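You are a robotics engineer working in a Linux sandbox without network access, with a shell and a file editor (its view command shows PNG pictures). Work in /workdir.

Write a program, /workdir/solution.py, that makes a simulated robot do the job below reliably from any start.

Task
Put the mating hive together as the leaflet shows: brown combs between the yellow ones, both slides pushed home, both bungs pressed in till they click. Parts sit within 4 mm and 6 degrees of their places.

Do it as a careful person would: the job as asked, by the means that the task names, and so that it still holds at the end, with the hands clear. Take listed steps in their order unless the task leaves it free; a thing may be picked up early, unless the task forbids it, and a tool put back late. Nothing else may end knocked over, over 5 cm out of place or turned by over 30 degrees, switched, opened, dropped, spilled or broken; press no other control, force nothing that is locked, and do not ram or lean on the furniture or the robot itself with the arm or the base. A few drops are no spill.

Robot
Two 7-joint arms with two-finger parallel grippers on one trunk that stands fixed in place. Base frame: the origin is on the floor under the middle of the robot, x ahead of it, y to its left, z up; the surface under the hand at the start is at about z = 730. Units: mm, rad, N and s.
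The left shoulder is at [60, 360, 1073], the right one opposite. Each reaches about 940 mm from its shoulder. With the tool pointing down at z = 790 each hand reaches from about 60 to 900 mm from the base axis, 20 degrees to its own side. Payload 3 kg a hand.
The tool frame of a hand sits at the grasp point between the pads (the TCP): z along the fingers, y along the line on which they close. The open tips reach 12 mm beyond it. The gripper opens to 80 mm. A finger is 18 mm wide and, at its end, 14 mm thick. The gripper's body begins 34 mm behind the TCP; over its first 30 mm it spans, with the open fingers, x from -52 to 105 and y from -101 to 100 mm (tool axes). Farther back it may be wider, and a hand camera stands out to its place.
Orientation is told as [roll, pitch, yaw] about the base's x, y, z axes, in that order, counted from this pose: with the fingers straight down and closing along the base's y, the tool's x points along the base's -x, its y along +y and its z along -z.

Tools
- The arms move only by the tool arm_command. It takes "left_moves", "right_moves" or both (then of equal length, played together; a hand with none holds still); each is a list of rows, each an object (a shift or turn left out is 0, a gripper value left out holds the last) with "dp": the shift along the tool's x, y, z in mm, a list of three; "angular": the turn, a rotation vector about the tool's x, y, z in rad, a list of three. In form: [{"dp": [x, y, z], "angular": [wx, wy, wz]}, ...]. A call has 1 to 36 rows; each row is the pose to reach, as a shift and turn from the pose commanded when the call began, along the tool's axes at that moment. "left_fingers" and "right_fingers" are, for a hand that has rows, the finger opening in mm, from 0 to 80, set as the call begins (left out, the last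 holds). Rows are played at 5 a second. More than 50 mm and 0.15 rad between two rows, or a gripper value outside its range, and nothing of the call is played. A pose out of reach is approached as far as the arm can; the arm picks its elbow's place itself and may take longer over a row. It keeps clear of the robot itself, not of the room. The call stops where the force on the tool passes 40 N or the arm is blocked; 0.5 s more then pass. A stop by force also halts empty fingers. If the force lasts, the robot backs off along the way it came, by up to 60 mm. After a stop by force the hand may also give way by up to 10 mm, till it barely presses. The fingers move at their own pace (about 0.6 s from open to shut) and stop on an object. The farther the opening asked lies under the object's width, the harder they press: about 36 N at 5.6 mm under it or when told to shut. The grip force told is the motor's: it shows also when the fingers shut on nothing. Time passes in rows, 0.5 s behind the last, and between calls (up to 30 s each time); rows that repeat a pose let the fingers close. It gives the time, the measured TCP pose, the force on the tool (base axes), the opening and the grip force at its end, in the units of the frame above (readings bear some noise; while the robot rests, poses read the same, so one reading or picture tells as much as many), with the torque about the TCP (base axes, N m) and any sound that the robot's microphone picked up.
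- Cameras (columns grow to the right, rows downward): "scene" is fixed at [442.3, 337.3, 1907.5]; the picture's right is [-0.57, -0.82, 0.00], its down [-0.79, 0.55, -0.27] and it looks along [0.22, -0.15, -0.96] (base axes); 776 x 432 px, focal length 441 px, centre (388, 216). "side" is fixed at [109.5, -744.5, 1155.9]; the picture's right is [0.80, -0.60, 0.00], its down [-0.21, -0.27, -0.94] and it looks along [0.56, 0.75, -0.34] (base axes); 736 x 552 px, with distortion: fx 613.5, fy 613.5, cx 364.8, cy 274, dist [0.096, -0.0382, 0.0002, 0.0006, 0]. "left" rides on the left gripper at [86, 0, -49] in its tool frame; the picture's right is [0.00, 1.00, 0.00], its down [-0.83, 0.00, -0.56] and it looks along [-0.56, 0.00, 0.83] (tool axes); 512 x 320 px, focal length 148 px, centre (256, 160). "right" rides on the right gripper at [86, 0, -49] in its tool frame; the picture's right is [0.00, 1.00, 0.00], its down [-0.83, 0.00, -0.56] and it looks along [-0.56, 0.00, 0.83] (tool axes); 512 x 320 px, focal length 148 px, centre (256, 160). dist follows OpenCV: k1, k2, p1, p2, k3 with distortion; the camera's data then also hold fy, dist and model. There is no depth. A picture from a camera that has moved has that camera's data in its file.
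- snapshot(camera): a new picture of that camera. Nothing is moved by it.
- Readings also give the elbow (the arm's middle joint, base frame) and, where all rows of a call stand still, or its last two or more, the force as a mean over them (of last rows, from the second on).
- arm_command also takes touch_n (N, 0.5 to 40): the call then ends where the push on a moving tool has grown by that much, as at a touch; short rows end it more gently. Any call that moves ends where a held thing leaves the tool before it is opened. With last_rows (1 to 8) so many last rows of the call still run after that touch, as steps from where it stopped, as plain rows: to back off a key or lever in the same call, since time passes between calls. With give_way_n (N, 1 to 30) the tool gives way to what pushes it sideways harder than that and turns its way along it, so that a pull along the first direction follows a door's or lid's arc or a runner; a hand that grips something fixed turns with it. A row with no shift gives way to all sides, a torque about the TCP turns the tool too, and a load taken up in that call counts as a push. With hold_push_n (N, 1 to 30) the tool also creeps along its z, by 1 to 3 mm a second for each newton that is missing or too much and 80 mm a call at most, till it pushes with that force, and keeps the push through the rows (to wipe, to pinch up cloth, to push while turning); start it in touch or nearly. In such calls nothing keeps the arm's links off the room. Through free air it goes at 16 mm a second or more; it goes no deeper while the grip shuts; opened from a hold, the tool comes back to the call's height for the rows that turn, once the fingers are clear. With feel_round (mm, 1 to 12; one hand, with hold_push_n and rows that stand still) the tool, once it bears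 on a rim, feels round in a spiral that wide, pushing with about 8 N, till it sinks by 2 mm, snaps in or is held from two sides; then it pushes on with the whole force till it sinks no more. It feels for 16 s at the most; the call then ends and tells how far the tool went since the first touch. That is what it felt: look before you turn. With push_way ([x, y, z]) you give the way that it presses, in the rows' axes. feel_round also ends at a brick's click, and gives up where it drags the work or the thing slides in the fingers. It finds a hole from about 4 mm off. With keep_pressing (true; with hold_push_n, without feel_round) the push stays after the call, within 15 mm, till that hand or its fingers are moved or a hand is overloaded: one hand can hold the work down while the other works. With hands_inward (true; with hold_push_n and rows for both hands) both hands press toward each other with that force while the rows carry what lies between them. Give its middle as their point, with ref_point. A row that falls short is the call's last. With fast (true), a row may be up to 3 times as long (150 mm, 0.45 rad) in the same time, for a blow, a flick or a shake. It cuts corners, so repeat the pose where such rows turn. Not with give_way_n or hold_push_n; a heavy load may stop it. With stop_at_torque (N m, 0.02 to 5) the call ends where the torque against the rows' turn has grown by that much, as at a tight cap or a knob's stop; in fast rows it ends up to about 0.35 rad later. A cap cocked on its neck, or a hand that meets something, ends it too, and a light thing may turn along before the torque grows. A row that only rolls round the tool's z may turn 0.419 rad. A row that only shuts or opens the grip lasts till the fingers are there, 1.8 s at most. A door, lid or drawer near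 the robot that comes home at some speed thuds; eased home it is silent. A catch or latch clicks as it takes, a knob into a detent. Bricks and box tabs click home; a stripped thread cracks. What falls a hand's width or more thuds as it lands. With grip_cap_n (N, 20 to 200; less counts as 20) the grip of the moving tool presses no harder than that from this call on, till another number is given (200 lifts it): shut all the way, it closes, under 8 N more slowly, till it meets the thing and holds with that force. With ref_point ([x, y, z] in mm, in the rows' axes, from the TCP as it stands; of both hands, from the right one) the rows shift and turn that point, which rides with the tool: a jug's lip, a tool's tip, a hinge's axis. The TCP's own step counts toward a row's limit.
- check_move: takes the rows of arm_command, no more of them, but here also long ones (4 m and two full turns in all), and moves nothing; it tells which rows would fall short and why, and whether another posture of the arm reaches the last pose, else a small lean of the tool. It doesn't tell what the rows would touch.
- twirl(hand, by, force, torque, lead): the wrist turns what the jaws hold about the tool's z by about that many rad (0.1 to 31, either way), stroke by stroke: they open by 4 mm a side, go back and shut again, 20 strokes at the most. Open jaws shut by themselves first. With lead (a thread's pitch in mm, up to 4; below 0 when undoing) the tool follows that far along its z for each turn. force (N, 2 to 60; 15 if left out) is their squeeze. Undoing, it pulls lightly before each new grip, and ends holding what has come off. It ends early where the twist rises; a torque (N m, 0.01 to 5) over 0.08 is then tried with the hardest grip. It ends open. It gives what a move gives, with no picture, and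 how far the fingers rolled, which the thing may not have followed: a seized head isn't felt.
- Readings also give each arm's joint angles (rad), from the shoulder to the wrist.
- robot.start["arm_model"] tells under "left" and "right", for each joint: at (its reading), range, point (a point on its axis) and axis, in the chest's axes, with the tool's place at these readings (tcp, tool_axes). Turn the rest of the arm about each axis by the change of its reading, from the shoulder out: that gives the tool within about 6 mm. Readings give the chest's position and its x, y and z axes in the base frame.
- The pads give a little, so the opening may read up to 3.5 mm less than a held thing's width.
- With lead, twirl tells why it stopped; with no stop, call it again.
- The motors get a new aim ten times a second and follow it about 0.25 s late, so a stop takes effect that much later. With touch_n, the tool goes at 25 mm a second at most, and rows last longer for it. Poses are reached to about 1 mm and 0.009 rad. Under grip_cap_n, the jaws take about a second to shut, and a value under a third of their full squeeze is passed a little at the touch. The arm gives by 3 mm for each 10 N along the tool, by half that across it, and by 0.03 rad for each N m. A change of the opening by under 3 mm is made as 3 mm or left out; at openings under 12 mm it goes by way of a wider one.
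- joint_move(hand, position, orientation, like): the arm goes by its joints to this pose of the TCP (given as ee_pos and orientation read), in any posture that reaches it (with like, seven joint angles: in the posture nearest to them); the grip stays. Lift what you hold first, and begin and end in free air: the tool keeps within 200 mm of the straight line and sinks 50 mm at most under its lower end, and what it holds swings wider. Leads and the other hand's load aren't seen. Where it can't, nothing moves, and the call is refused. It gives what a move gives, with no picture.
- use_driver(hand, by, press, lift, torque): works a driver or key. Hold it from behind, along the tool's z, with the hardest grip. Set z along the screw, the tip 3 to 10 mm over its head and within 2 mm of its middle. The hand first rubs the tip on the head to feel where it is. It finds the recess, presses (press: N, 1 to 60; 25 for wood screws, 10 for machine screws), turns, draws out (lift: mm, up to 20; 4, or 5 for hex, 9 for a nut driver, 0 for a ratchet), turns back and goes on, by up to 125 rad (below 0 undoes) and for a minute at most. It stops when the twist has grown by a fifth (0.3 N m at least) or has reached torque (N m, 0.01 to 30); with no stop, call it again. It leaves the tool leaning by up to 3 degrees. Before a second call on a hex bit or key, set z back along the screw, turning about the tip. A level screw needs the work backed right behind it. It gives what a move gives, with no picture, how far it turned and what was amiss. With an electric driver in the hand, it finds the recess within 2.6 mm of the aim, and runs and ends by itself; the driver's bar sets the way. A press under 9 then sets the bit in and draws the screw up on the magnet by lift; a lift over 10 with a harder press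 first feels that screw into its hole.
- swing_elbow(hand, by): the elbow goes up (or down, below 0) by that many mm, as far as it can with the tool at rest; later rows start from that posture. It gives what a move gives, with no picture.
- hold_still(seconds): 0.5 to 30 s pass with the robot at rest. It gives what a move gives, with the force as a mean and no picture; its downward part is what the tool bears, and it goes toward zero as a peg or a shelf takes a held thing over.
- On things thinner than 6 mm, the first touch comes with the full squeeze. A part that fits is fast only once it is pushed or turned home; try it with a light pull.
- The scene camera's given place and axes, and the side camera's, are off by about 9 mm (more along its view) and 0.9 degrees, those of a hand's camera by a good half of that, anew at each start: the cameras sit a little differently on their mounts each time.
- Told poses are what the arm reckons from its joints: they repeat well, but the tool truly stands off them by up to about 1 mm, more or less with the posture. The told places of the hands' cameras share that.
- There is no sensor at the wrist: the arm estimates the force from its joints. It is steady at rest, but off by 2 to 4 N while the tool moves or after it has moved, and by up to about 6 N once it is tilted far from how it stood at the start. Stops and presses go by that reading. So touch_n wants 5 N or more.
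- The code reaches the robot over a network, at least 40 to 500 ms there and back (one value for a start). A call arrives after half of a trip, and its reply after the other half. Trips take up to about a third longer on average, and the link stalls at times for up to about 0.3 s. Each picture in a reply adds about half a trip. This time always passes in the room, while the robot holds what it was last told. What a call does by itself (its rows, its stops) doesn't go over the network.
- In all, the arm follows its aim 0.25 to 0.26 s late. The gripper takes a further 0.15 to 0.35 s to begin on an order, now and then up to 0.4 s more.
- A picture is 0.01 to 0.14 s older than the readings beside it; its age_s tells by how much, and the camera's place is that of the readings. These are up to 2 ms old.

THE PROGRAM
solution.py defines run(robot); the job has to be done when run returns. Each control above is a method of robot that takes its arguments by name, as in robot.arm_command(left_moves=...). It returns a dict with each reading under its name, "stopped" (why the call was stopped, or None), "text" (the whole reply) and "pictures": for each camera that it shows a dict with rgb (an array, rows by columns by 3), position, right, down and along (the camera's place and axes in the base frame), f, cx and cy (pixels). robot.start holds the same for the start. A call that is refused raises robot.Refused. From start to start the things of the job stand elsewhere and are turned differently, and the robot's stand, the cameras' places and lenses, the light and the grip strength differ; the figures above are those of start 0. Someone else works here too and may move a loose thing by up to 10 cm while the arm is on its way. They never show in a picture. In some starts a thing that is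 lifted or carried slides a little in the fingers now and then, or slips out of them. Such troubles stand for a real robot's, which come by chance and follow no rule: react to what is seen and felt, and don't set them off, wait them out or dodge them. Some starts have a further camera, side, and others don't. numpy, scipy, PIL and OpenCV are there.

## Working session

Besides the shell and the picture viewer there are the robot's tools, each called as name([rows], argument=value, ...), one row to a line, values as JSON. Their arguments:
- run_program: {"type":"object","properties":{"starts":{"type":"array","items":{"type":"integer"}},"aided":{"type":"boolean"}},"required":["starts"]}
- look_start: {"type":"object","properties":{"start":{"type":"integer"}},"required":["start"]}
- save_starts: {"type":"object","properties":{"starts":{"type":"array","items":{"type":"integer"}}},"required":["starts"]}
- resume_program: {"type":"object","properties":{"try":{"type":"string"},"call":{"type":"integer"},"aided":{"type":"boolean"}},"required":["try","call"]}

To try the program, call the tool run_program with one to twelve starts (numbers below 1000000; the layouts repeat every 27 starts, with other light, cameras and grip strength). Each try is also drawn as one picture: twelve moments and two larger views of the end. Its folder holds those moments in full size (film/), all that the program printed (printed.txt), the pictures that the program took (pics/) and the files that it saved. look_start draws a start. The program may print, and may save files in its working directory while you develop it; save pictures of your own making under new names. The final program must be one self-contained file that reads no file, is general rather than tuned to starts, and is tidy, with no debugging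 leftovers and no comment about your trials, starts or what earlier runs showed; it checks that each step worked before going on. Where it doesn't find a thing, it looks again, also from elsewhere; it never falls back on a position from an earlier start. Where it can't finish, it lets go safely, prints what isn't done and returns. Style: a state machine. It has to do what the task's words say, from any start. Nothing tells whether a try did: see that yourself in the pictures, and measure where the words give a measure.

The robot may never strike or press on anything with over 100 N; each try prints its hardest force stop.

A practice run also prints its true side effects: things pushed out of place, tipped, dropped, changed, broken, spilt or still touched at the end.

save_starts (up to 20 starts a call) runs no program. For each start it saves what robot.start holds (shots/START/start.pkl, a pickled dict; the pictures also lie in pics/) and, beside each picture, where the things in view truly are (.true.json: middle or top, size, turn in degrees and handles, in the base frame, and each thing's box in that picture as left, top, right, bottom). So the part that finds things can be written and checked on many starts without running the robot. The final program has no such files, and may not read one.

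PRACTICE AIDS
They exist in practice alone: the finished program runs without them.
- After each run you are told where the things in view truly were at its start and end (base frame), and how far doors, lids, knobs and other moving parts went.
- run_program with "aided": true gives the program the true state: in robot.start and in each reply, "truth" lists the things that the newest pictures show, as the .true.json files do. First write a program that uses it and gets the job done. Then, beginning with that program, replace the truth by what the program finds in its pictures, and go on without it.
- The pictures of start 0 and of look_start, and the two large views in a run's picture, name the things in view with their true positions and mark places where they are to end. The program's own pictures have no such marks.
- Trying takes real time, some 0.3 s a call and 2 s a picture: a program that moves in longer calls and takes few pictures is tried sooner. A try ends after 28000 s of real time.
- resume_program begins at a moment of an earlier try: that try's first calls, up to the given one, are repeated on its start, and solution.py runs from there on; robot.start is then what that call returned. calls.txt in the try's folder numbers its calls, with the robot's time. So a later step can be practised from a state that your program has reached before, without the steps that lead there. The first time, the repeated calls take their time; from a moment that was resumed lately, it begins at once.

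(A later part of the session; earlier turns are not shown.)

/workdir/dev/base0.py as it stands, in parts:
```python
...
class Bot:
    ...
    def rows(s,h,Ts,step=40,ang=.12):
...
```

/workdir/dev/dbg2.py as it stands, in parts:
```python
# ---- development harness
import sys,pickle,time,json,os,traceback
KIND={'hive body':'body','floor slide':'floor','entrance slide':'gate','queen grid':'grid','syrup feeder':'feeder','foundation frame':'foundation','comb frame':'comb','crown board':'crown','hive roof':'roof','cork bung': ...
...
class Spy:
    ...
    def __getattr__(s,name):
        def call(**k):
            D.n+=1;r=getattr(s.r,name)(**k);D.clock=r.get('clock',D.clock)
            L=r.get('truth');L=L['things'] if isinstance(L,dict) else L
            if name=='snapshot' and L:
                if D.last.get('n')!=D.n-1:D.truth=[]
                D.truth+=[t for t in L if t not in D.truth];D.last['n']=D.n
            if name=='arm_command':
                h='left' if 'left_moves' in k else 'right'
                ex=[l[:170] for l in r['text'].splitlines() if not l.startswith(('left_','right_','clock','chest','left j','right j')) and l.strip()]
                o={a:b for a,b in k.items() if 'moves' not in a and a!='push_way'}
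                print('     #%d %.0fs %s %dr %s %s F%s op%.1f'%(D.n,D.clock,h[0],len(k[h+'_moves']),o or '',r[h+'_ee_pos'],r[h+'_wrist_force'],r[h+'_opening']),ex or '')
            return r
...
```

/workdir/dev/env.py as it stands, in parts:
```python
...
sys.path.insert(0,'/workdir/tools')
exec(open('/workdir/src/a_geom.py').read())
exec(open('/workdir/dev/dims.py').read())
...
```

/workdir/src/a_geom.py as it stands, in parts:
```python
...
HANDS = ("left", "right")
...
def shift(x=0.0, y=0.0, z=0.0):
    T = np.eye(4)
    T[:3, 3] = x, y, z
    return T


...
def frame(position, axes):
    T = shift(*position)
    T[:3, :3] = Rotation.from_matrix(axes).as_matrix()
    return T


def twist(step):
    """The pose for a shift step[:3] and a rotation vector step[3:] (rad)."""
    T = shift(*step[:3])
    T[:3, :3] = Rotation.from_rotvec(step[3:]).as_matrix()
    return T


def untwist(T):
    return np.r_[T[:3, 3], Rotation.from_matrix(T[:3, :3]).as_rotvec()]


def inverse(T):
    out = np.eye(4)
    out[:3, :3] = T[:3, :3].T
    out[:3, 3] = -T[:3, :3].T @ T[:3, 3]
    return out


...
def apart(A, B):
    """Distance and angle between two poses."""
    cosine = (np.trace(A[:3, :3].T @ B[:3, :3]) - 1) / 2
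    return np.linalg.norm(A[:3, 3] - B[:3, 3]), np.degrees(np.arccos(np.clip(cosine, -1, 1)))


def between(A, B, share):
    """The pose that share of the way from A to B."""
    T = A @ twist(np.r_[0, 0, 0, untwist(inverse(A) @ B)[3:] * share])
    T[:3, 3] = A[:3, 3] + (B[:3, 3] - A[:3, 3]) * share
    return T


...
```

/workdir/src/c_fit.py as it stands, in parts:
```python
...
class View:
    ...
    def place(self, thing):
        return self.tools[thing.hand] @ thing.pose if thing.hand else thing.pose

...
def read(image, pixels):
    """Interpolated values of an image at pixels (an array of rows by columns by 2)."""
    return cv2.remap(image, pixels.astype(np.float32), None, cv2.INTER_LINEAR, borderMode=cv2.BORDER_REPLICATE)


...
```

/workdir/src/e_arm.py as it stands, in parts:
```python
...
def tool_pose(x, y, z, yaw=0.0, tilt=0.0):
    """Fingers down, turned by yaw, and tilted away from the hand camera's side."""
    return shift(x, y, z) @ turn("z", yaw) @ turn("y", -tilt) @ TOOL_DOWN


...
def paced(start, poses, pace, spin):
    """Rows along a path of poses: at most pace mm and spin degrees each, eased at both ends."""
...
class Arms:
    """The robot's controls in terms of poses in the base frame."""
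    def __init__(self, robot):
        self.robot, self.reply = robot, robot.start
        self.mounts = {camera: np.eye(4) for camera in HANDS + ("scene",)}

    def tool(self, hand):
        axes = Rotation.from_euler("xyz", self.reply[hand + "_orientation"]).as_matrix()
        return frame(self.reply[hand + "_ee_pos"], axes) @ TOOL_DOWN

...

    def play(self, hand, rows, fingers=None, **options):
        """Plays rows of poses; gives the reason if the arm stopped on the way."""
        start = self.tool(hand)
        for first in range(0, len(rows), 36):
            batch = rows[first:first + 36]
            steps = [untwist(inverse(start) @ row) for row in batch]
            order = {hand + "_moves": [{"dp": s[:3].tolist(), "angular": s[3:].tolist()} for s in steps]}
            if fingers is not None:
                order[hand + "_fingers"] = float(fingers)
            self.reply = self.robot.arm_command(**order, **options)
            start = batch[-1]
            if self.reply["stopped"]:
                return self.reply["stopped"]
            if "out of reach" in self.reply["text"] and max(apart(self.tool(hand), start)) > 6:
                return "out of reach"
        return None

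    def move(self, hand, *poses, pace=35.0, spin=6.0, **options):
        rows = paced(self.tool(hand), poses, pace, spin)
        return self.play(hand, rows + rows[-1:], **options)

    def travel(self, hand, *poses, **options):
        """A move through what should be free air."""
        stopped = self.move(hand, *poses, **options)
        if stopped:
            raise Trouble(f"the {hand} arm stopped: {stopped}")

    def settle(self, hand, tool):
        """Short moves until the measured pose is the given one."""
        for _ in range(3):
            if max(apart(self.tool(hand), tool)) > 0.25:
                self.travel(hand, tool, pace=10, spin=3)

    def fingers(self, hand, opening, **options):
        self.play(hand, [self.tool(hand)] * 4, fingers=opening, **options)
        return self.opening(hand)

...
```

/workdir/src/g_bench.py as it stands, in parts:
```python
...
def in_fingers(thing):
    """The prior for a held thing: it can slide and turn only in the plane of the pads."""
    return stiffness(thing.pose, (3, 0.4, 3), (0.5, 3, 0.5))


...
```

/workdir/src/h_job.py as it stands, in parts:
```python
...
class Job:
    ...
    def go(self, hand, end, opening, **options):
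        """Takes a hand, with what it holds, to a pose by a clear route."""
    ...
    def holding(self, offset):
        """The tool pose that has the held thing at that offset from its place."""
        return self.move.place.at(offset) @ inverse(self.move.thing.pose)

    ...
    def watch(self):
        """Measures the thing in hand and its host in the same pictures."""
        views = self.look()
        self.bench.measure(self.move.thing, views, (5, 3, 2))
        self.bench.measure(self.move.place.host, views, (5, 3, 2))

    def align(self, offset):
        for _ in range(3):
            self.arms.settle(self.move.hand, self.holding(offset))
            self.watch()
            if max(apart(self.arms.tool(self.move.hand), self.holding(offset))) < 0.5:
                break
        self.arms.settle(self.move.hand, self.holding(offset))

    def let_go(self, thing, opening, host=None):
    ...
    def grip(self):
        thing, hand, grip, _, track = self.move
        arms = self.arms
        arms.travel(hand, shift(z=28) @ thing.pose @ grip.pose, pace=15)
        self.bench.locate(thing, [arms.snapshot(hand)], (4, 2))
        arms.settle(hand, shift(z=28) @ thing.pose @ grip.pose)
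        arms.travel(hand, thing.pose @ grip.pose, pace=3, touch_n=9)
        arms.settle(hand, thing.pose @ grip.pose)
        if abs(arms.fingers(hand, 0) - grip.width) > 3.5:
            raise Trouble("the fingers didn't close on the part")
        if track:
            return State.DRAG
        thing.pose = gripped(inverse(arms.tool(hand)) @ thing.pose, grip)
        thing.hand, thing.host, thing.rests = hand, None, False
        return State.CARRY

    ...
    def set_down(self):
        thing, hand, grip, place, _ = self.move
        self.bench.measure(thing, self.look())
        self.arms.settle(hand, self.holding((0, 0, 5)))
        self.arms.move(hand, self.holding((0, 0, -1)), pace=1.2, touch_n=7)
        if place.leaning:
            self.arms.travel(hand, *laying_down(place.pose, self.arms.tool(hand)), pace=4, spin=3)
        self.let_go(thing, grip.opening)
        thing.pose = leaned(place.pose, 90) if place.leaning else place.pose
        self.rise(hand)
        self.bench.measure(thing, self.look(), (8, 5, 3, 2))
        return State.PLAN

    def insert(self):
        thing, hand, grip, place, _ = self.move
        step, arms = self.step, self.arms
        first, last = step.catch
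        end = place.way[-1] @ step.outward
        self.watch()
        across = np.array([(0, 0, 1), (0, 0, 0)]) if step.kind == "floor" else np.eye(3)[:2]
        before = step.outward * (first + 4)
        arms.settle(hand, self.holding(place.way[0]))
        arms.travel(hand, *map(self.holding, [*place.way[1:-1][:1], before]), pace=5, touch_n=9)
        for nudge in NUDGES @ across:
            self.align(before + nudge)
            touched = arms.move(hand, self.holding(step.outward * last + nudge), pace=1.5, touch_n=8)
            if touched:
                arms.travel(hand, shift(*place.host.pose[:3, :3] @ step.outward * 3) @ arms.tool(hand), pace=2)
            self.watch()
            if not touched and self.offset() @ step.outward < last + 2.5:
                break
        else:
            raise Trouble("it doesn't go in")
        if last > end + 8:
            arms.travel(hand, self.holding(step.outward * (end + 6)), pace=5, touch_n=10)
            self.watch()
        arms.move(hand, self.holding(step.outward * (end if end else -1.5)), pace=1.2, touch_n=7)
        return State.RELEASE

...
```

```bash
cd /workdir && head -150 runs/016*/log.txt | cut -c1-260
```

```text
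SURVEY [floor slide] #0 0s cpu1
     #1 2s l 7r {'left_fingers': 80.0} [599.6, 300.0, 1079.8] F[-0.9, -0.9, -0.6] op80.1 
     #3 5s l 10r {'left_fingers': 80.0} [690.8, 169.9, 1060.2] F[-0.3, -0.2, 0.2] op80.1 
     #5 9s l 9r {'left_fingers': 80.0} [789.9, 300.9, 1049.3] F[-1.1, -0.8, -0.3] op80.1 
     #7 14s l 19r {'left_fingers': 80.0} [700.3, 399.6, 1050.2] F[-0.9, -0.3, 1.1] op80.1 
     #9 20s l 24r {'left_fingers': 80.0} [689.6, 500.5, 1059.9] F[-0.4, -1.1, -0.9] op80.1 
     #11 25s l 17r  [489.8, 399.3, 1058.8] F[1.7, -1.3, 0.2] op80.1 
     #12 27s r 7r {'right_fingers': 80.0} [599.3, -299.6, 1080.3] F[0.6, 1.3, -0.8] op80.1 
     #14 30s r 10r {'right_fingers': 80.0} [690.0, -169.8, 1059.3] F[0.9, -0.8, -0.5] op80.1 
     #16 34s r 10r {'right_fingers': 80.0} [789.6, -300.7, 1050.4] F[1.3, -0.9, -1.6] op80.1 
     #18 39s r 19r {'right_fingers': 80.0} [700.3, -399.8, 1049.6] F[1.8, -0.9, 0.2] op80.1 
     #20 45s r 24r {'right_fingers': 80.0} [690.2, -500.1, 1060.1] F[2.5, 0.0, -0.6] op80.1 
     #22 50s r 17r  [489.3, -400.7, 1060.7] F[-0.4, -1.7, -1.2] op80.1 
    roof (893.2 -334.0 730.0 y167.3 l0.0) m0.78 p0.86 err[ 0.2  1.  -0.4] yaw167/-13 tilt0
    body (848.8 24.9 729.9 y-80.8 l0.0) m0.72 p0.70 err[-1.   0.4  0.4] yaw-80/-81 tilt0
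    floor (581.7 33.7 730.0 y-88.1 l0.0) m0.82 p0.85 err[-0.2  0.3 -0.3] yaw-88/-88 tilt0
    crown (794.0 406.6 730.0 y-98.5 l0.0) m0.83 p0.86 err[-1.   0.6 -0.5] yaw-98/-99 tilt0
    comb (607.9 222.2 748.0 y93.0 l0.0) m0.00 p0.00 err[-1.1  0.2 -0. ] yaw93/-87 tilt0
    comb (603.7 302.1 748.0 y93.0 l0.0) m0.00 p0.00 err[-1.3  0.1 -0. ] yaw93/-87 tilt0
    comb (599.4 382.0 748.0 y93.0 l0.0) m0.00 p0.00 err[-1.6 -0.  -0. ] yaw93/-87 tilt0
    foundation (601.6 342.0 748.0 y93.0 l0.0) m0.00 p0.00 err[-1.5  0.  -0. ] yaw93/-87 tilt0
    foundation (605.8 262.1 748.0 y93.0 l0.0) m0.00 p0.00 err[-1.2  0.1 -0. ] yaw93/-87 tilt0
    rack (603.8 302.2 730.0 y93.0 l0.0) m0.71 p0.50 err[-1.2  0.2  0.2] yaw92/-87 tilt0
    block (632.0 -173.7 730.0 y104.0 l0.0) m0.77 p0.50 
    grid (637.0 -197.7 735.9 y104.2 l2.0) m0.80 p0.63 err[-1.2  0.7 -0.2] yaw104/-76 tilt2
    gate (626.4 -147.6 735.2 y-75.2 l0.9) m0.79 p0.66 err[0.1 0.9 0.1] yaw-75/-76 tilt3
    leaflet (945.6 467.3 729.0 y-86.5 l0.0) m0.65 p0.77 
    feeder (629.1 -286.4 730.0 y89.4 l0.0) m0.77 p0.75 err[-0.9  0.6  0. ] yaw89/-91 tilt0
    bung (651.3 -359.0 730.0 y-0.3 l0.0) m0.75 p0.50 err[-0.7  1.   0.3] yaw0/-16 tilt0
    bung (592.7 -381.5 730.0 y0.1 l0.0) m0.74 p0.50 err[-1.3  1.5  0.4] yaw0/-19 tilt0
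CHOOSE [floor slide] #22 50s cpu22
PLAN [floor slide] #22 50s cpu22
   plan floor right (581.7 33.7 730.0 y-88.1 l0.0) -> (780.7 13.9 738.6 y-80.8 l0.0) grip [  0. -22.  17.] tilt 22
APPROACH [floor slide] #22 50s cpu22
     #23 72s l 2r {'left_fingers': 80.0} [490.1, 399.4, 1060.2] F[1.2, -0.8, 0.3] op80.1 
     #24 78s r 23r {'right_fingers': 45.0} [560.5, 33.0, 816.2] F[0.0, -1.4, -1.8] op45.1 
   see v[25, 26] floor m0.80 p0.60 n307 d[ 1.4 -0.1 -0. ] 0.2deg err[ 1.2  0.2 -0.3] yaw-88/-88 tilt0
GRIP [floor slide] #26 78s cpu22
     #27 81s r 6r  [560.5, 33.1, 775.0] F[1.5, -0.2, 0.3] op45.1 
   see v[28] floor m0.78 p0.74 n239 d[ 0.1  0.4 -0. ] 0.0deg err[ 1.3  0.6 -0.3] yaw-88/-88 tilt0
     #29 83s r 2r  [562.2, 33.2, 774.9] F[1.5, -1.1, -0.8] op45.1 
     #30 84s r 2r  [561.4, 33.9, 775.2] F[0.4, -1.5, -0.6] op45.1 
     #31 85s r 2r  [560.7, 32.9, 775.4] F[0.8, -0.1, -0.5] op45.1 
     #32 89s r 13r {'touch_n': 9} [562.0, 34.1, 747.1] F[-0.1, -0.9, -1.1] op45.1 
     #33 90s r 2r  [560.2, 33.7, 747.1] F[-0.5, -0.1, -0.9] op45.1 
     #34 91s r 2r  [561.3, 32.8, 747.3] F[-0.6, 1.0, -1.8] op45.1 
     #35 92s r 2r  [561.7, 33.7, 746.0] F[-0.6, 1.4, -0.5] op45.1 
     #36 95s r 4r {'right_fingers': 0.0} [561.7, 33.7, 746.0] F[-0.7, 1.2, -0.2] op24.0 
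CARRY [floor slide] #36 95s cpu23
     #37 97s r 8r  [561.9, 33.8, 768.8] F[0.2, 0.6, -3.7] op24.0 
     #38 101s r 15r  [626.8, -10.9, 778.6] F[0.1, -1.6, -0.3] op24.0 
INSERT [floor slide] #38 101s cpu23
   see v[39, 40] floor(held) m0.73 p0.59 n211 d[-0.  -0.1  0.5] 1.1deg err[ 0.9  0.7 -0.2] yaw-81/-81 tilt0
   see v[39, 40] body m0.71 p0.74 n218 d[ 1.5 -0.3  0. ] 0.2deg err[0.5 0.1 0.4] yaw-81/-81 tilt0
     #41 104s r 2r  [628.0, -10.8, 779.5] F[-0.3, -0.3, -0.5] op24.0 
     #42 105s r 2r  [628.8, -10.2, 778.9] F[1.5, -1.9, -1.8] op24.0 
     #43 106s r 2r  [628.0, -10.9, 778.9] F[0.4, -2.4, -0.5] op24.0 
     #44 109s r 9r {'touch_n': 9} [629.5, -10.4, 753.3] F[2.1, 0.5, -2.5] op24.0 
     #45 110s r 2r  [630.1, -9.4, 754.5] F[1.1, -0.1, -1.8] op24.0 
     #46 111s r 2r  [630.3, -10.9, 753.9] F[-0.1, 0.2, -1.7] op24.0 
     #47 113s r 2r  [630.8, -10.2, 754.4] F[0.0, 1.2, -2.7] op24.0 
   see v[48, 49] floor(held) m0.72 p0.56 n200 d[-0.1  0.2 -0. ] 0.7deg err[2.  1.  0.3] yaw-81/-81 tilt1
   see v[48, 49] body m0.72 p0.74 n225 d[-0.2  0.1  0. ] 0.2deg err[0.3 0.2 0.4] yaw-80/-81 tilt0
     #50 115s r 2r  [629.4, -10.6, 755.0] F[0.3, -0.5, -1.3] op24.0 
     #51 116s r 2r  [630.3, -11.2, 754.4] F[0.4, -0.4, -0.8] op24.0 
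     #52 118s r 2r  [630.3, -11.0, 755.0] F[0.4, 0.3, -2.1] op24.0 
   see v[53, 54] floor(held) m0.72 p0.61 n203 d[-0.1  0.1 -0.3] 0.1deg err[1.2 1.  0.1] yaw-80/-80 tilt0
   see v[53, 54] body m0.73 p0.75 n254 d[-0.  -0.1  0. ] 0.3deg err[0.3 0.1 0.4] yaw-80/-81 tilt0
     #55 120s r 2r  [630.8, -12.9, 754.3] F[0.7, 0.3, -1.4] op24.0 
     #56 122s r 2r  [630.7, -12.2, 754.7] F[0.2, 1.2, -3.9] op24.0 
     #57 123s r 2r  [630.5, -11.8, 753.8] F[-0.1, 2.0, -3.3] op24.0 
   see v[58, 59] floor(held) m0.72 p0.59 n203 d[0.3 0.1 0.2] 0.2deg err[ 1.2  1.2 -0.4] yaw-80/-80 tilt0
   see v[58, 59] body m0.73 p0.74 n261 d[-0.3  0.1  0. ] 0.0deg err[0.  0.3 0.4] yaw-80/-81 tilt0
     #60 125s r 2r  [630.6, -11.9, 754.7] F[0.1, 1.9, -4.1] op24.0 
     #61 126s r 2r  [629.4, -12.5, 754.4] F[0.4, 0.0, -1.5] op24.0 
     #62 128s r 2r  [630.2, -11.6, 755.1] F[-0.7, -1.8, -1.4] op24.0 
     #63 131s r 13r {'touch_n': 8} [644.0, -9.4, 754.3] F[0.4, 2.4, -1.6] op24.0 
   see v[64, 65] floor(held) m0.72 p0.59 n178 d[-0.1 -0.1 -0.8] 0.5deg err[0.6 0.8 0.8] yaw-80/-81 tilt0
   see v[64, 65] body m0.73 p0.75 n225 d[ 0.5 -0.3  0. ] 0.1deg err[ 0.5 -0.1  0.4] yaw-80/-81 tilt0
     #66 138s r 23r {'touch_n': 10} [741.4, 6.5, 754.8] F[1.1, 0.1, -1.0] op24.0 
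   see v[67, 68] floor(held) m0.74 p0.50 n112 d[-0.9 -0.  -0.8] 1.1deg err[1.6 0.8 1.3] yaw-80/-81 tilt0
   see v[67, 68] body m0.61 p0.76 n276 d[ 0.3 -0.1  0. ] 0.2deg err[ 0.9 -0.1  0.4] yaw-80/-81 tilt0
     #69 142s r 8r {'touch_n': 7} [747.5, 7.7, 755.4] F[-0.4, -1.1, 1.1] op24.0 
RELEASE [floor slide] #69 142s cpu25
     #70 144s r 4r {'right_fingers': 45.0} [747.5, 7.7, 754.3] F[-0.5, -1.0, -0.9] op45.1 
     #71 146s r 6r  [747.1, 7.6, 800.2] F[2.3, -0.8, -0.6] op45.1 
PRESS [floor slide] #71 146s cpu25
     #72 148s r 6r {'right_fingers': 0.0} [711.9, 2.3, 800.5] F[-1.3, 2.1, -1.2] op0.0 
     #73 151s r 12r {'touch_n': 9} [711.4, 1.8, 755.5] F[-0.3, 0.0, -0.7] op0.0 
     #74 155s r 18r {'touch_n': 12} [738.8, 7.0, 754.3] F[-2.5, -2.1, 0.0] op0.0 
     #75 158s r 11r  [729.0, 4.0, 801.5] F[-0.2, -1.4, -1.1] op0.0 
     #76 161s r 4r {'right_fingers': 80.0} [728.9, 4.1, 801.3] F[-0.2, -1.4, -1.1] op80.1 
CHECK [floor slide] #76 161s cpu25
   see v[77, 78] body m0.69 p0.76 n340 d[0.3 0.4 0. ] 0.1deg err[1.1 0.5 0.5] yaw-80/-81 tilt0
   see v[77, 78] floor m0.78 p0.48 n141 d[ 0.2  0.7 -0.1] 0.7deg err[1.5 1.4 0.2] yaw-80/-81 tilt0
   miss [-0.56  0.45 -0.69  0.01  0.    0.  ]
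CHOOSE [floor slide] #78 161s cpu25
PLAN [entrance slide] #78 161s cpu25
   plan gate left (626.4 -147.6 735.2 y-75.2 l0.9) -> (830.8 162.3 746.5 y-80.9 l0.0) grip [-18.   0.  70.] tilt 15
APPROACH [entrance slide] #78 161s cpu25
     #79 168s r 24r {'right_fingers': 80.0} [488.4, -400.3, 1059.1] F[-0.1, 0.4, 0.4] op80.1 
     #80 173s l 24r {'left_fingers': 34.0} [621.4, -129.4, 876.1] F[1.4, -0.6, 0.8] op34.1 
   see v[81, 82] block m0.75 p0.50 n172 d[ 1.  -0.6 -0. ] 0.2deg err[ 1.  -0.4 -0.1] yaw104/-76 tilt0
   see v[81, 82] gate m0.81 p0.52 n78 d[-0.   0.2 -1.1] 0.7deg err[ 0.9  0.5 -0.9] yaw-75/-76 tilt3
GRIP [entrance slide] #82 173s cpu25
     #83 176s l 6r  [621.4, -129.3, 832.1] F[1.6, -0.9, 0.9] op34.1 
   see v[84] block m0.78 p0.50 n150 d[ 0.2  0.5 -0. ] 0.1deg err[ 1.2  0.1 -0.1] yaw104/-76 tilt0
   see v[84] gate m0.79 p0.63 n55 d[ 0.2 -1.1 -0.3] 0.9deg err[ 1.4 -0.1 -1.2] yaw-75/-76 tilt3
     #85 178s l 2r  [622.3, -130.0, 832.6] F[1.7, -0.1, 0.8] op34.1 
     #86 180s l 2r  [622.1, -129.7, 831.1] F[2.1, -1.2, 0.4] op34.1 
     #87 181s l 2r  [622.1, -129.8, 831.2] F[2.1, -1.3, 0.4] op34.1 
     #88 184s l 13r {'touch_n': 9} [622.6, -129.4, 803.6] F[1.4, -0.9, 1.0] op34.1 
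     #89 186s l 2r  [622.0, -130.5, 803.1] F[1.0, 0.1, 1.3] op34.1 
     #90 187s l 2r  [621.6, -129.1, 804.1] F[1.7, -0.5, 0.6] op34.1 
     #91 188s l 2r  [622.4, -129.4, 802.8] F[1.1, -0.2, 1.0] op34.1 
     #92 190s l 4r {'left_fingers': 0.0} [622.4, -129.4, 802.8] F[1.2, -0.3, 0.9] op16.1 
CARRY [entrance slide] #92 190s cpu25
     #93 192s l 8r  [622.1, -129.7, 824.6] F[1.7, -0.1, -1.2] op16.1 
     #94 199s l 26r  [826.8, 191.0, 882.3] F[1.2, -0.8, 1.0] op16.1 
INSERT [entrance slide] #94 199s cpu26
   see v[95, 96] gate(held) m0.81 p0.58 n77 d[-0.   0.4 -0.1] 1.9deg err[ 0.4 -0.6 -0.9] yaw-80/-81 tilt1
   see v[95, 96] body m0.72 p0.74 n475 d[-0.4 -0.6 -0. ] 0.3deg err[ 0.8 -0.1  0.4] yaw-80/-81 tilt0
     #97 201s l 3r  [824.7, 188.3, 882.0] F[1.5, 0.7, -0.6] op16.1 
     #98 203s l 2r  [824.8, 188.5, 882.3] F[1.6, 0.6, -0.7] op16.1 
     #99 204s l 2r  [825.5, 189.1, 881.7] F[1.1, 0.5, -0.2] op16.1 
     #100 206s l 7r {'touch_n': 9} [826.5, 178.7, 872.6] F[0.8, 0.0, 1.0] op16.1 
     #101 208s l 2r  [826.5, 178.9, 873.0] F[0.7, 0.0, 0.8] op16.1 
     #102 209s l 2r  [826.5, 179.0, 872.9] F[0.6, -0.2, -0.1] op16.1 
   see v[103, 104] gate(held) m0.77 p0.57 n74 d[ 0.   0.3 -0.1] 0.2deg err[ 0.3 -0.7 -1.5] yaw-80/-81 tilt0
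   see v[103, 104] body m0.73 p0.74 n504 d[-0.   0.1 -0. ] 0.0deg err[0.7 0.  0.4] yaw-80/-81 tilt0
     #105 211s l 2r  [826.5, 178.9, 872.9] F[0.9, 0.4, -0.8] op16.1 
     #106 214s l 10r {'touch_n': 8} [827.2, 178.5, 861.9] F[0.7, -1.8, 1.1] op16.1 
   see v[107, 108] gate(held) m0.77 p0.50 n66 d[-0.2 -0.2  0.3] 0.2deg err[ 0.6 -0.4 -1.7] yaw-80/-81 tilt1
   see v[107, 108] body m0.70 p0.73 n501 d[-0.1 -0.3 -0. ] 0.1deg err[ 0.7 -0.3  0.3] yaw-80/-81 tilt0
     #109 219s l 12r {'touch_n': 10} [827.0, 179.0, 821.9] F[0.7, -3.7, 0.7] op16.1 
   see v[110, 111] gate(held) m0.37 p0.46 n32 d[ 0.  -0.1 -0.4] 0.7deg err[ 0.5 -1.  -1.3] yaw-80/-81 tilt0
   see v[110, 111] body m0.74 p0.57 n419 d[ 0.1  0.2 -0. ] 0.0deg err[ 0.8 -0.   0.3] yaw-80/-81 tilt0
     #112 223s l 10r {'touch_n': 7} [827.2, 179.1, 816.2] F[1.9, -1.9, 3.3] op16.1 
RELEASE [entrance slide] #112 223s cpu27
     #113 225s l 4r {'left_fingers': 34.0} [826.4, 179.6, 814.2] F[0.8, 0.8, 0.0] op34.1 
     #114 227s l 6r  [826.5, 179.4, 858.9] F[0.9, -1.0, 0.2] op34.1 
CHECK [entrance slide] #114 227s cpu27
   see v[115, 116] body m0.74 p0.70 n557 d[ 0.2  0.1 -0. ] 0.1deg err[1.  0.1 0.3] yaw-80/-81 tilt0
   see v[115, 116] gate m0.79 p0.61 n61 d[ 0.5 -0.4 -0. ] 1.0deg err[ 0.8 -1.  -1.9] yaw-79/-80 tilt0
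   miss [ 0.96  0.75  0.12  0.   -0.01  0.01]
CHOOSE [entrance slide] #116 227s cpu27
PLAN [queen grid] #116 227s cpu27
   plan body left (852.8 24.5 729.8 y-80.6 l0.1) -> (760.0 10.0 730.0 y-80.0 l0.0) grip [-45. -62. 103.] tilt 15
APPROACH [queen grid] #116 227s cpu28
     #117 231s r 2r {'right_fingers': 80.0} [490.0, -400.1, 1059.7] F[-1.4, -1.5, -0.7] op80.1 
```

```bash
cd /workdir && tail -n +150 runs/016*/log.txt | grep -v "r  \[\|'left_fingers': 80\|'right_fingers': 80" | cut -c1-230 | head -120
```

```text
     #118 233s l 8r {'left_fingers': 36.0} [783.9, 58.3, 902.3] F[-0.9, 0.4, 0.2] op37.0 
   see v[119, 120] body m0.69 p0.51 n575 d[-0.7  0.3 -0.1] 0.2deg err[0.3 0.4 0.2] yaw-80/-81 tilt0
GRIP [queen grid] #120 233s cpu29
   see v[122] body m0.63 p0.83 n355 d[ 0.5  0.3 -0. ] 0.0deg err[0.8 0.7 0.2] yaw-80/-81 tilt0
     #126 244s l 13r {'touch_n': 9} [784.3, 59.3, 832.6] F[0.3, -0.6, 1.2] op37.0 
     #130 250s l 4r {'left_fingers': 0.0} [783.5, 59.9, 831.5] F[0.4, -1.8, 1.1] op14.1 
DRAG [queen grid] #130 250s cpu29
     #132 256s l 4r {'left_fingers': 36.0} [691.7, 43.7, 833.5] F[1.7, -0.9, -1.2] op36.1 
   see v[134, 135] body m0.67 p0.56 n559 d[ 1.4 -1.8 -0.1] 0.2deg err[0.3 0.2 0.4] yaw-79/-80 tilt0
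PLAN [queen grid] #135 258s cpu29
   plan grid right (638.3 -197.8 735.8 y104.3 l2.0) -> (772.4 -51.3 746.9 y-79.8 l0.0) grip [ 0.  0. 96.] tilt 10
APPROACH [queen grid] #135 258s cpu31
     #137 270s r 16r {'right_fingers': 24.0} [640.2, -201.5, 901.3] F[0.4, -0.7, -2.0] op24.0 
   see v[138, 139] block m0.79 p0.50 n208 d[-0.9  0.4  0. ] 0.4deg err[-0.7  0.5 -0.1] yaw104/-75 tilt0
   see v[138, 139] grid m0.77 p0.74 n89 d[ 0.2 -0.4  0.1] 1.0deg err[-0.4  1.6 -0.1] yaw104/-75 tilt3
GRIP [queen grid] #139 270s cpu31
   see v[141] block m0.79 p0.50 n222 d[ 1.   0.2 -0. ] 0.1deg err[ 0.3  0.7 -0.2] yaw104/-75 tilt0
   see v[141] grid m0.84 p0.93 n85 d[-0.8 -0.6 -0.3] 0.4deg err[-0.2  1.2 -0.4] yaw104/-75 tilt3
     #145 281s r 13r {'touch_n': 9} [639.2, -201.5, 831.7] F[0.7, -0.5, -2.1] op24.0 
     #149 287s r 4r {'right_fingers': 0.0} [639.4, -202.0, 832.4] F[0.7, 0.7, -0.6] op4.0 
CARRY [queen grid] #149 287s cpu31
INSERT [queen grid] #152 300s cpu31
   see v[153, 154] grid(held) m0.76 p0.83 n123 d[-0.6 -0.4  0.2] 0.2deg err[0.3 0.9 0.1] yaw-79/100 tilt0
   see v[153, 154] body m0.76 p0.61 n853 d[-0.7  0.1 -0. ] 0.1deg err[-0.5  0.3  0.4] yaw-79/-80 tilt0
     #158 308s r 8r {'touch_n': 9} [772.2, -51.7, 942.7] F[-0.1, 0.2, -0.3] op4.0 
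   see v[162, 163] grid(held) m0.75 p0.84 n121 d[-0.2 -0.2  0. ] 0.1deg err[-0.4  1.2 -0.6] yaw-79/100 tilt0
   see v[162, 163] body m0.76 p0.61 n820 d[ 0.3  0.2 -0. ] 0.0deg err[-0.2  0.5  0.4] yaw-79/-80 tilt0
   see v[167, 168] grid(held) m0.74 p0.85 n118 d[ 0. -0.  0.] 0.2deg err[ 0.2  1.  -0.3] yaw-79/100 tilt0
   see v[167, 168] body m0.76 p0.61 n814 d[ 0.1  0.  -0. ] 0.1deg err[-0.1  0.5  0.4] yaw-79/-80 tilt0
     #172 324s r 11r {'touch_n': 8} [773.0, -51.6, 931.6] F[0.5, 1.9, -0.7] op4.0 
   see v[173, 174] grid(held) m0.73 p0.84 n106 d[ 0.2  0.  -0.2] 0.4deg err[ 0.2 -0.  -0.4] yaw-79/100 tilt1
   see v[173, 174] body m0.76 p0.61 n844 d[ 0.2 -0.2 -0. ] 0.1deg err[0.1 0.3 0.4] yaw-79/-80 tilt0
     #175 330s r 20r {'touch_n': 10} [772.4, -51.2, 849.9] F[0.7, 3.3, 0.0] op4.0 
   see v[176, 177] grid(held) m0.59 p0.58 n65 d[-0.3  0.   0.9] 0.3deg err[ 0.7  0.1 -1.1] yaw-79/100 tilt0
   see v[176, 177] body m0.73 p0.57 n724 d[-0.   0.3  0. ] 0.2deg err[0.1 1.6 0.4] yaw-79/-80 tilt0
     #178 334s r 9r {'touch_n': 7} [773.4, -51.4, 844.9] F[1.8, 0.7, 3.1] op4.0 
RELEASE [queen grid] #178 334s cpu33
     #179 336s r 4r {'right_fingers': 24.0} [773.2, -51.9, 843.1] F[1.5, -1.3, -1.8] op24.0 
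CHECK [queen grid] #180 338s cpu33
   see v[181, 182] body m0.74 p0.58 n901 d[ 0.  -0.6  0. ] 0.3deg err[0.1 1.  0.4] yaw-79/-80 tilt0
   see v[181, 182] grid m0.53 p0.70 n106 d[ 0.4 -0.4 -0. ] 2.3deg err[ 0.7 -0.9 -1.2] yaw-77/100 tilt0
   miss [ 0.12  0.47 -0.04  0.    0.01  0.04]
CHOOSE [queen grid] #182 338s cpu33
PLAN [feeder] #182 338s cpu33
   plan feeder right (629.1 -286.4 730.0 y89.4 l0.0) -> (778.2 -83.9 746.8 y100.2 l0.3) grip [ 0.  0. 91.] tilt 0
APPROACH [feeder] #182 338s cpu33
     #184 346s r 20r {'right_fingers': 30.0} [629.1, -286.2, 891.3] F[2.4, -0.4, -0.1] op29.9 
   see v[185, 186] feeder m0.73 p0.74 n263 d[ 0.8  1.1 -0. ] 1.4deg err[-0.1  1.7  0. ] yaw90/-91 tilt0
GRIP [feeder] #186 346s cpu34
   see v[188] feeder m0.65 p0.76 n270 d[-0.3  0.5 -0. ] 1.2deg err[-0.5  2.2 -0. ] yaw89/-91 tilt0
     #192 357s r 13r {'touch_n': 9} [630.3, -285.0, 821.2] F[-0.6, -0.3, -3.1] op29.9 
     #196 363s r 4r {'right_fingers': 0.0} [629.2, -283.4, 820.9] F[1.1, -1.0, -0.7] op7.9 
CARRY [feeder] #196 363s cpu34
INSERT [feeder] #198 370s cpu34
   see v[199, 200] feeder(held) m0.68 p0.78 n355 d[0.2 0.1 0.9] 1.7deg err[-0.7  2.5 -0.5] yaw100/-80 tilt0
   see v[199, 200] body m0.75 p0.66 n318 d[ 0.1 -0.6 -0. ] 0.6deg err[0.2 0.4 0.4] yaw-79/-80 tilt0
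     #204 377s r 5r {'touch_n': 9} [776.8, -81.8, 951.5] F[1.7, -1.6, -2.5] op7.9 
   see v[208, 209] feeder(held) m0.69 p0.76 n354 d[ 0.1  0.2 -0.1] 0.1deg err[ 0.2  2.6 -0.9] yaw99/-80 tilt2
   see v[208, 209] body m0.75 p0.67 n325 d[-0.2  0.2 -0. ] 0.9deg err[0.1 0.6 0.4] yaw-79/-80 tilt0
   see v[213, 214] feeder(held) m0.69 p0.76 n352 d[-0.3 -0.2  0.2] 0.1deg err[-0.4  2.7 -0.6] yaw100/-80 tilt2
   see v[213, 214] body m0.75 p0.66 n325 d[ 0.  -0.1 -0. ] 1.6deg err[0.1 0.5 0.4] yaw-79/-80 tilt0
   see v[218, 219] feeder(held) m0.69 p0.77 n353 d[0.1 0.  0.2] 0.1deg err[-0.2  1.9 -1.1] yaw99/-81 tilt2
   see v[218, 219] body m0.75 p0.66 n320 d[ 0.1  0.  -0. ] 2.8deg err[0.2 0.5 0.3] yaw-79/-80 tilt0
     #223 401s r 18r {'touch_n': 8} [776.6, -82.3, 928.7] F[0.5, 0.1, -2.7] op7.9 
   see v[224, 225] feeder(held) m0.65 p0.71 n291 d[-0.2 -0.  -0.1] 0.3deg err[-0.8  2.4 -1.4] yaw100/-80 tilt2
   see v[224, 225] body m0.72 p0.68 n354 d[-0.3 -0.1 -0.1] 4.8deg err[-0.1  0.4  0.2] yaw-79/-80 tilt0
     #226 407s r 20r {'touch_n': 10} [777.5, -81.2, 844.2] F[-1.0, -1.0, -2.3] op7.9 
   see v[227, 228] feeder(held) m0.71 p0.38 n104 d[ 1.6 -0.1 -0.2] 1.1deg err[ 0.3  0.7 -0.6] yaw100/-80 tilt2
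   see v[227, 228] body m0.76 p0.69 n282 d[ 0.1  0.1 -0.4] 8.3deg err[ 0.   0.6 -0.2] yaw-79/-80 tilt0
     #229 411s r 10r {'touch_n': 7} [777.5, -81.8, 839.7] F[0.1, 0.9, -0.3] op7.9 ["stopped in row 10 (right hand): the force on the tool changed by as much as was asked; the commanded pose now lies on the row's line, as far along
RELEASE [feeder] #229 411s cpu36
     #230 414s r 4r {'right_fingers': 30.0} [777.5, -81.9, 839.8] F[0.3, 0.8, -0.2] op29.9 
CHECK [feeder] #231 416s cpu36
   see v[232, 233] body m0.70 p0.65 n135 d[ 0.1 -0.1 -1.2] 14.4deg err[ 0.1  0.4 -1.4] yaw-79/-80 tilt0
   see v[232, 233] feeder m0.05 p0.41 n1 d[0. 0. 0.] 17.6deg err[-0.3  2.8 -3.1] yaw100/-81 tilt0
feeder: the feeder isn't where it was
RECOVER [feeder] #233 416s cpu36
     #234 419s r 4r {'right_fingers': 41.9} [777.3, -81.5, 884.8] F[0.3, -0.5, -1.6] op42.0 
SEARCH [feeder] #235 421s cpu36
feeder: the feeder isn't where it was
RECOVER [feeder] #257 475s cpu38
SEARCH [feeder] #259 481s cpu38
feeder: the feeder isn't where it was
RECOVER [feeder] #281 533s cpu40
SEARCH [feeder] #283 538s cpu40
feeder: the feeder isn't where it was
RECOVER [feeder] #305 591s cpu41
SEARCH [feeder] #307 596s cpu41
feeder: the feeder isn't where it was
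RECOVER [feeder] #329 648s cpu43
SEARCH [feeder] #331 654s cpu43
feeder: the feeder isn't where it was
RECOVER [feeder] #353 706s cpu45
SEARCH [feeder] #355 712s cpu45
feeder: the feeder isn't where it was
RECOVER [feeder] #377 764s cpu47
SEARCH [feeder] #379 770s cpu47
feeder: the feeder isn't where it was
RECOVER [feeder] #401 822s cpu48
SEARCH [feeder] #403 827s cpu48
feeder: the feeder isn't where it was
FINISH [feeder] #425 880s cpu50
Not done: feeder
Not done: brown comb 2
Not done: brown comb 1
Not done: brown comb 3
Not done: yellow frame by the grid
Not done: yellow frame by the entrance
Not done: crown board
Not done: bung 1
Not done: bung 2
Not done: roof
```

```bash
cd /workdir && cat > dev/x5.py <<'E'
def run(robot):
    import sys;sys.stdout=open('log.txt','w',buffering=1);np.set_printoptions(suppress=True,linewidth=200)
    a=Arms(robot);h='left';go(a,h,tool_pose(720,100,950,0,10))
    def seq(tag,steps,rows=2,**k):
        T0=a.tool(h);c=np.zeros(3);out=[]
        for s in steps:
            s=np.array(s,float);c+=s
            a.reply=robot.arm_command(left_moves=[dict(dp=(s*min(1,(i+1)/max(rows-1,1))).tolist()) for i in range(rows)],**k)
            out.append((untwist(inverse(T0)@a.tool(h))[:3]-c).round(1).tolist())
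        print(tag,out)
    seq('x+.3',[(.3,0,0)]*8);seq('x-.3',[(-.3,0,0)]*8)
    seq('y+-1',[(0,1,0),(0,-1,0)]*4);seq('z+-1',[(0,0,1),(0,0,-1)]*4);seq('x+-1',[(1,0,0),(-1,0,0)]*4)
    seq('z+-10',[(0,0,10),(0,0,-10)]*4,6);seq('z+3',[(0,0,3)]*8,3);seq('zero',[(0,0,0)]*3,3)
    seq('y+-20',[(0,20,0),(0,-20,0)]*4,6)
    seq('z+-10 touch',[(0,0,10),(0,0,-10)]*4,6,touch_n=8)
    print(a.reply['text'])
E
./mk dev/x5.py; grep -h "stopped in row" runs/016*/log.txt | head -1; grep -i "stop" runs/016*/calls.txt | head -3; sed -n 229,230p runs/016*/calls.txt | cut -c1-400
```

```text
     #229 411s r 10r {'touch_n': 7} [777.5, -81.8, 839.7] F[0.1, 0.9, -0.3] op7.9 ["stopped in row 10 (right hand): the force on the tool changed by as much as was asked; the commanded pose now lies on the row's line, as far along as the tool got"]
229 411.4 s arm_command
230 413.5 s arm_command
```

run_program(starts=[0])

```text
start 0: the program ran to its end; ended at 118 s after 76 calls; force stops 0; side effects: none; picture: runs/017_start0/film.png
truly, at the start (base frame, mm): hive body middle [847.0, 42.0, 792.0], turned -81.0 degrees; floor slide middle [630.0, 35.0, 740.0], turned -88.0 degrees; entrance slide middle [623.0, -138.0, 772.0], turned -76.0 degrees; queen grid middle [639.0, -200.0, 788.0], turned -76.0 degrees; syrup feeder middle [630.0, -287.0, 779.0], turned -91.0 degrees; foundation frame middle [607.0, 262.0, 794.0], turned -87.0 degrees; comb frame middle [601.0, 382.0, 794.0], turned -87.0 degrees; comb frame middle [605.0, 302.0, 794.0], turned -87.0 degrees; comb frame middle [609.0, 222.0, 794.0], turned -87.0 degrees; foundation frame middle [603.0, 342.0, 794.0], turned -87.0 degrees; crown board middle [795.0, 406.0, 743.0], turned -99.0 degrees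; hive roof middle [893.0, -335.0, 775.0], turned -13.0 degrees; cork bung middle [594.0, -383.0, 741.0], turned -19.0 degrees; cork bung middle [652.0, -360.0, 741.0], turned -16.0 degrees; slotted block middle [632.0, -174.0, 743.0], turned -76.0 degrees; frame rack middle [605.0, 302.0, 783.0], turned -87.0 degrees
truly, at the end (base frame, mm): hive body middle [847.0, 42.0, 792.0], turned -81.0 degrees; floor slide middle [630.0, 35.0, 740.0], turned -88.0 degrees; entrance slide middle [623.0, -138.0, 772.0], turned -76.0 degrees; queen grid middle [639.0, -200.0, 788.0], turned -76.0 degrees; syrup feeder middle [630.0, -287.0, 779.0], turned -91.0 degrees; foundation frame middle [607.0, 262.0, 794.0], turned -87.0 degrees; comb frame middle [601.0, 382.0, 794.0], turned -87.0 degrees; comb frame middle [605.0, 302.0, 794.0], turned -87.0 degrees; comb frame middle [609.0, 222.0, 794.0], turned -87.0 degrees; foundation frame middle [603.0, 342.0, 794.0], turned -87.0 degrees; crown board middle [795.0, 406.0, 743.0], turned -99.0 degrees; hive roof middle [893.0, -335.0, 775.0], turned -13.0 degrees; cork bung middle [594.0, -383.0, 741.0], turned -19.0 degrees; cork bung middle [652.0, -360.0, 741.0], turned -16.0 degrees; frame rack middle [605.0, 302.0, 783.0], turned -87.0 degrees; slotted block middle [632.0, -174.0, 743.0], turned -76.0 degrees
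```

```bash
cd /workdir && cat runs/017*/log.txt | cut -c1-260
```

```text
x+.3 [[-0.3, -0.1, 0.1], [-0.6, -0.1, 0.1], [-0.9, -0.1, 0.1], [-0.7, 0.2, 0.4], [-1.0, 0.2, 0.5], [-1.3, 0.2, 0.4], [-0.1, -0.1, 0.3], [-0.4, -0.0, 0.4]]
x-.3 [[0.3, -0.1, -0.1], [0.6, -0.1, -0.0], [0.1, 0.0, -0.5], [0.4, 0.0, -0.5], [0.7, 0.0, -0.5], [-0.5, 0.2, 0.0], [-0.2, 0.2, -0.1], [0.1, 0.2, -0.1]]
y+-1 [[-0.7, -0.2, 0.1], [-0.1, 0.0, 0.0], [-0.7, -0.2, 0.2], [0.1, -0.2, 0.3], [-0.7, -0.2, 0.2], [0.0, -0.0, 0.2], [-0.5, -0.1, -0.0], [0.1, -0.1, 0.2]]
z+-1 [[0.2, 0.3, -0.0], [-0.3, 0.0, -0.4], [0.3, -0.0, -0.0], [-0.2, 0.3, -0.1], [0.2, 0.1, -0.0], [-0.1, 0.2, -0.1], [-0.0, -0.1, 0.1], [-0.2, 0.1, -0.1]]
x+-1 [[-0.9, 0.1, 0.1], [0.1, 0.1, 0.1], [-0.9, 0.1, 0.1], [0.1, 0.1, 0.1], [-0.9, 0.1, 0.1], [0.1, -0.0, 0.1], [-0.9, -0.0, 0.1], [0.1, -0.0, 0.1]]
z+-10 [[-0.7, -0.3, -0.5], [-0.1, 0.2, -0.4], [-0.0, -0.4, -0.3], [-0.3, 0.1, -0.5], [-0.7, -0.1, -0.6], [-0.4, 0.3, -0.5], [-0.6, -0.5, -0.2], [-0.2, -0.4, -0.1]]
z+3 [[-0.1, 0.9, -0.3], [-0.3, 0.2, -0.1], [-0.1, 0.2, 0.3], [0.6, 0.1, -0.5], [-0.3, 0.5, -0.2], [0.3, 0.2, -0.7], [-0.2, -0.4, -0.1], [-0.2, 0.5, -0.7]]
zero [[0.1, -0.1, -0.0], [0.1, -0.1, -0.0], [0.1, -0.1, -0.0]]
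y+-20 [[0.3, -0.3, 0.1], [0.1, -0.7, 0.7], [-0.1, -0.1, 0.7], [-0.0, -0.3, 0.3], [0.1, -0.7, 0.4], [0.1, -0.8, 0.3], [-0.6, -0.3, 0.4], [-0.1, -0.1, 0.4]]
z+-10 touch [[0.6, -0.0, -0.1], [-0.0, -0.3, 0.4], [0.6, 0.2, -0.1], [0.2, -0.0, 0.3], [0.6, -0.2, 0.3], [0.4, -0.2, -0.1], [0.8, 0.1, -0.5], [0.3, -0.5, -0.2]]
clock: 118.0
left_ee_pos: [723.9, 99.9, 926.4]
left_orientation: [0.003, -0.175, -0.002]
left_wrist_force: [0.8, -0.6, -1.1]
left_torque: [0.04, 0.08, 0.02]
left_opening: 80.1
left_gripper_force: 0.0
left_joint angles: [0.323, 0.581, 0.07, 1.665, -0.155, 0.742, 0.483]
left_elbow: [287.9, 277.9, 1292.0]
right_ee_pos: [665.8, -180.2, 1082.1]
right_orientation: [0.002, 0.0, 0.002]
right_wrist_force: [1.5, 0.3, -1.6]
right_torque: [0.03, 0.19, -0.03]
right_opening: 80.1
right_gripper_force: 0.1
right_joint angles: [0.22, 0.248, 0.077, 1.716, -0.019, 1.18, 0.3]
right_elbow: [212.2, -320.1, 1359.1]
left joints allow a turn about the tool's z of: [4.538, -2.094]
chest position: [-0.1, -0.2, 1072.9]
chest axes: [[1.0, 0.0, 0.0], [0.0, 1.0, 0.0], [0.0, 0.0, 1.0]]
```

```bash
cd /workdir && python - <<'E'
import re
s=open('src/e_arm.py').read()
s=s.replace('''        self.mounts = {camera: np.eye(4) for camera in HANDS + ("scene",)}
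''','''        self.mounts = {camera: np.eye(4) for camera in HANDS + ("scene",)}
        self.aims = {hand: self.tool(hand) for hand in HANDS}
''')
a=s.index('    def play(');b=s.index('    def move(')
s=s[:a]+'''    def play(self, hand, rows, fingers=None, **options):
        """Plays rows of poses; gives the reason if the arm stopped on the way."""
        for first in range(0, len(rows), 36):
            batch = rows[first:first + 36]
            steps = [untwist(inverse(self.aims[hand]) @ row) for row in batch]
            order = {hand + "_moves": [{"dp": s[:3].tolist(), "angular": s[3:].tolist()} for s in steps]}
            if fingers is not None:
                order[hand + "_fingers"] = float(fingers)
            self.reply = self.robot.arm_command(**order, **options)
            miss = max(apart(self.tool(hand), batch[-1]))
            stopped = self.reply["stopped"] or ("out of reach" if "out of reach" in self.reply["text"] and miss > 6 else None)
            # Rows count from the commanded pose, round which the joints' friction scatters the measured one.
            self.aims[hand] = between(batch[-1], self.tool(hand), 1.0 if stopped or miss > 3 else 0.3)
            if stopped:
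                return stopped
        return None

'''+s[b:]
s=s.replace('''        rows = paced(self.tool(hand), poses, pace, spin)''','''        rows = paced(self.aims[hand], poses, pace, spin)''')
a=s.index('    def settle(');b=s.index('    def fingers(')
s=s[:a]+s[b:]
s=s.replace("self.play(hand, [self.tool(hand)] * 4,","self.play(hand, [self.aims[hand]] * 4,")
open('src/e_arm.py','w').write(s)
s=open('src/a_geom.py').read()
s=s.replace('''    T = A @ twist(np.r_[0, 0, 0, untwist(inverse(A) @ B)[3:] * share])
    T[:3, 3] = A[:3, 3] + (B[:3, 3] - A[:3, 3]) * share
    return T
''','''    turned = A @ twist(np.r_[0, 0, 0, untwist(inverse(A) @ B)[3:] * share])
    return frame(A[:3, 3] + (B[:3, 3] - A[:3, 3]) * share, turned[:3, :3])
''')
s=s.replace('''def inverse(T):
    out = np.eye(4)
    out[:3, :3] = T[:3, :3].T
    out[:3, 3] = -T[:3, :3].T @ T[:3, 3]
    return out
''','''def inverse(T):
    return np.linalg.inv(T)
''')
open('src/a_geom.py','w').write(s)
s=open('src/g_bench.py').read()
s=s.replace("(3, 0.4, 3), (0.5, 3, 0.5)","(3, 0.8, 3), (1, 3, 0.8)")
open('src/g_bench.py','w').write(s)
s=open('src/h_job.py').read()
s=s.replace('''            self.arms.settle(self.move.hand, self.holding(offset))
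            self.watch()
            if max(apart(self.arms.tool(self.move.hand), self.holding(offset))) < 0.5:
                break
        self.arms.settle(self.move.hand, self.holding(offset))
''','''            self.arms.travel(self.move.hand, self.holding(offset), pace=5, touch_n=9)
            self.watch()
            if max(apart(self.arms.aims[self.move.hand], self.holding(offset))) < 0.8:
                break
''')
s=s.replace('''        arms.settle(hand, shift(z=28) @ thing.pose @ grip.pose)
        arms.travel(hand, thing.pose @ grip.pose, pace=3, touch_n=9)
        arms.settle(hand, thing.pose @ grip.pose)
''','''        arms.travel(hand, shift(z=28) @ thing.pose @ grip.pose, thing.pose @ grip.pose, pace=3, touch_n=9)
''')
s=s.replace("self.arms.settle(hand, self.holding((0, 0, 5)))","self.arms.travel(hand, self.holding((0, 0, 5)), pace=5)")
s=s.replace('''        arms.settle(hand, self.holding(place.way[0]))
        arms.travel(hand, *map(self.holding, [*place.way[1:-1][:1], before]), pace=5, touch_n=9)
''','''        arms.travel(hand, *map(self.holding, [*place.way[:-1][:2], before]), pace=5, touch_n=9)
''')
s=s.replace('''            self.align(before + nudge)
            touched = arms.move(hand, self.holding(step.outward * last + nudge), pace=1.5, touch_n=8)''','''            self.align(before + nudge)
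            touched = arms.move(hand, self.holding(before + nudge), self.holding(step.outward * last + nudge),
                                pace=1.5, touch_n=8)''')
open('src/h_job.py','w').write(s)
s=open('dev/dbg2.py').read()
s=s.replace("'left j','right j')) and l.strip()]","'left j','right j')) and l.strip()];ex=[re.sub('the force on the tool changed by as much.*','TOUCH',l) for l in ex]").replace("import sys,","import re,sys,")
open('dev/dbg2.py','w').write(s)
E
grep -n settle src/*; ls runs/016*/state; ./mk2 "dict(resume=('runs/016_start0',182))"; cat > dev/lg <<'E'
#!/bin/bash
# dev/lg RUN FROM [N]: log without the plain moves
awk -v n=$2 '/^[A-Z]+ \[/{split($0,a,"#");split(a[2],b," ");if(b[1]>=n)p=1} p' /workdir/runs/$1*/log.txt | grep -v "r  \[.*op[0-9.]* $\|_fingers': 80" | sed "s/'//g;s/left_//;s/right_//" | cut -c1-200 | head -${3:-100}
E
chmod +x dev/lg
```

```text
116.pkl
135.pkl
182.pkl
22.pkl
78.pkl
```

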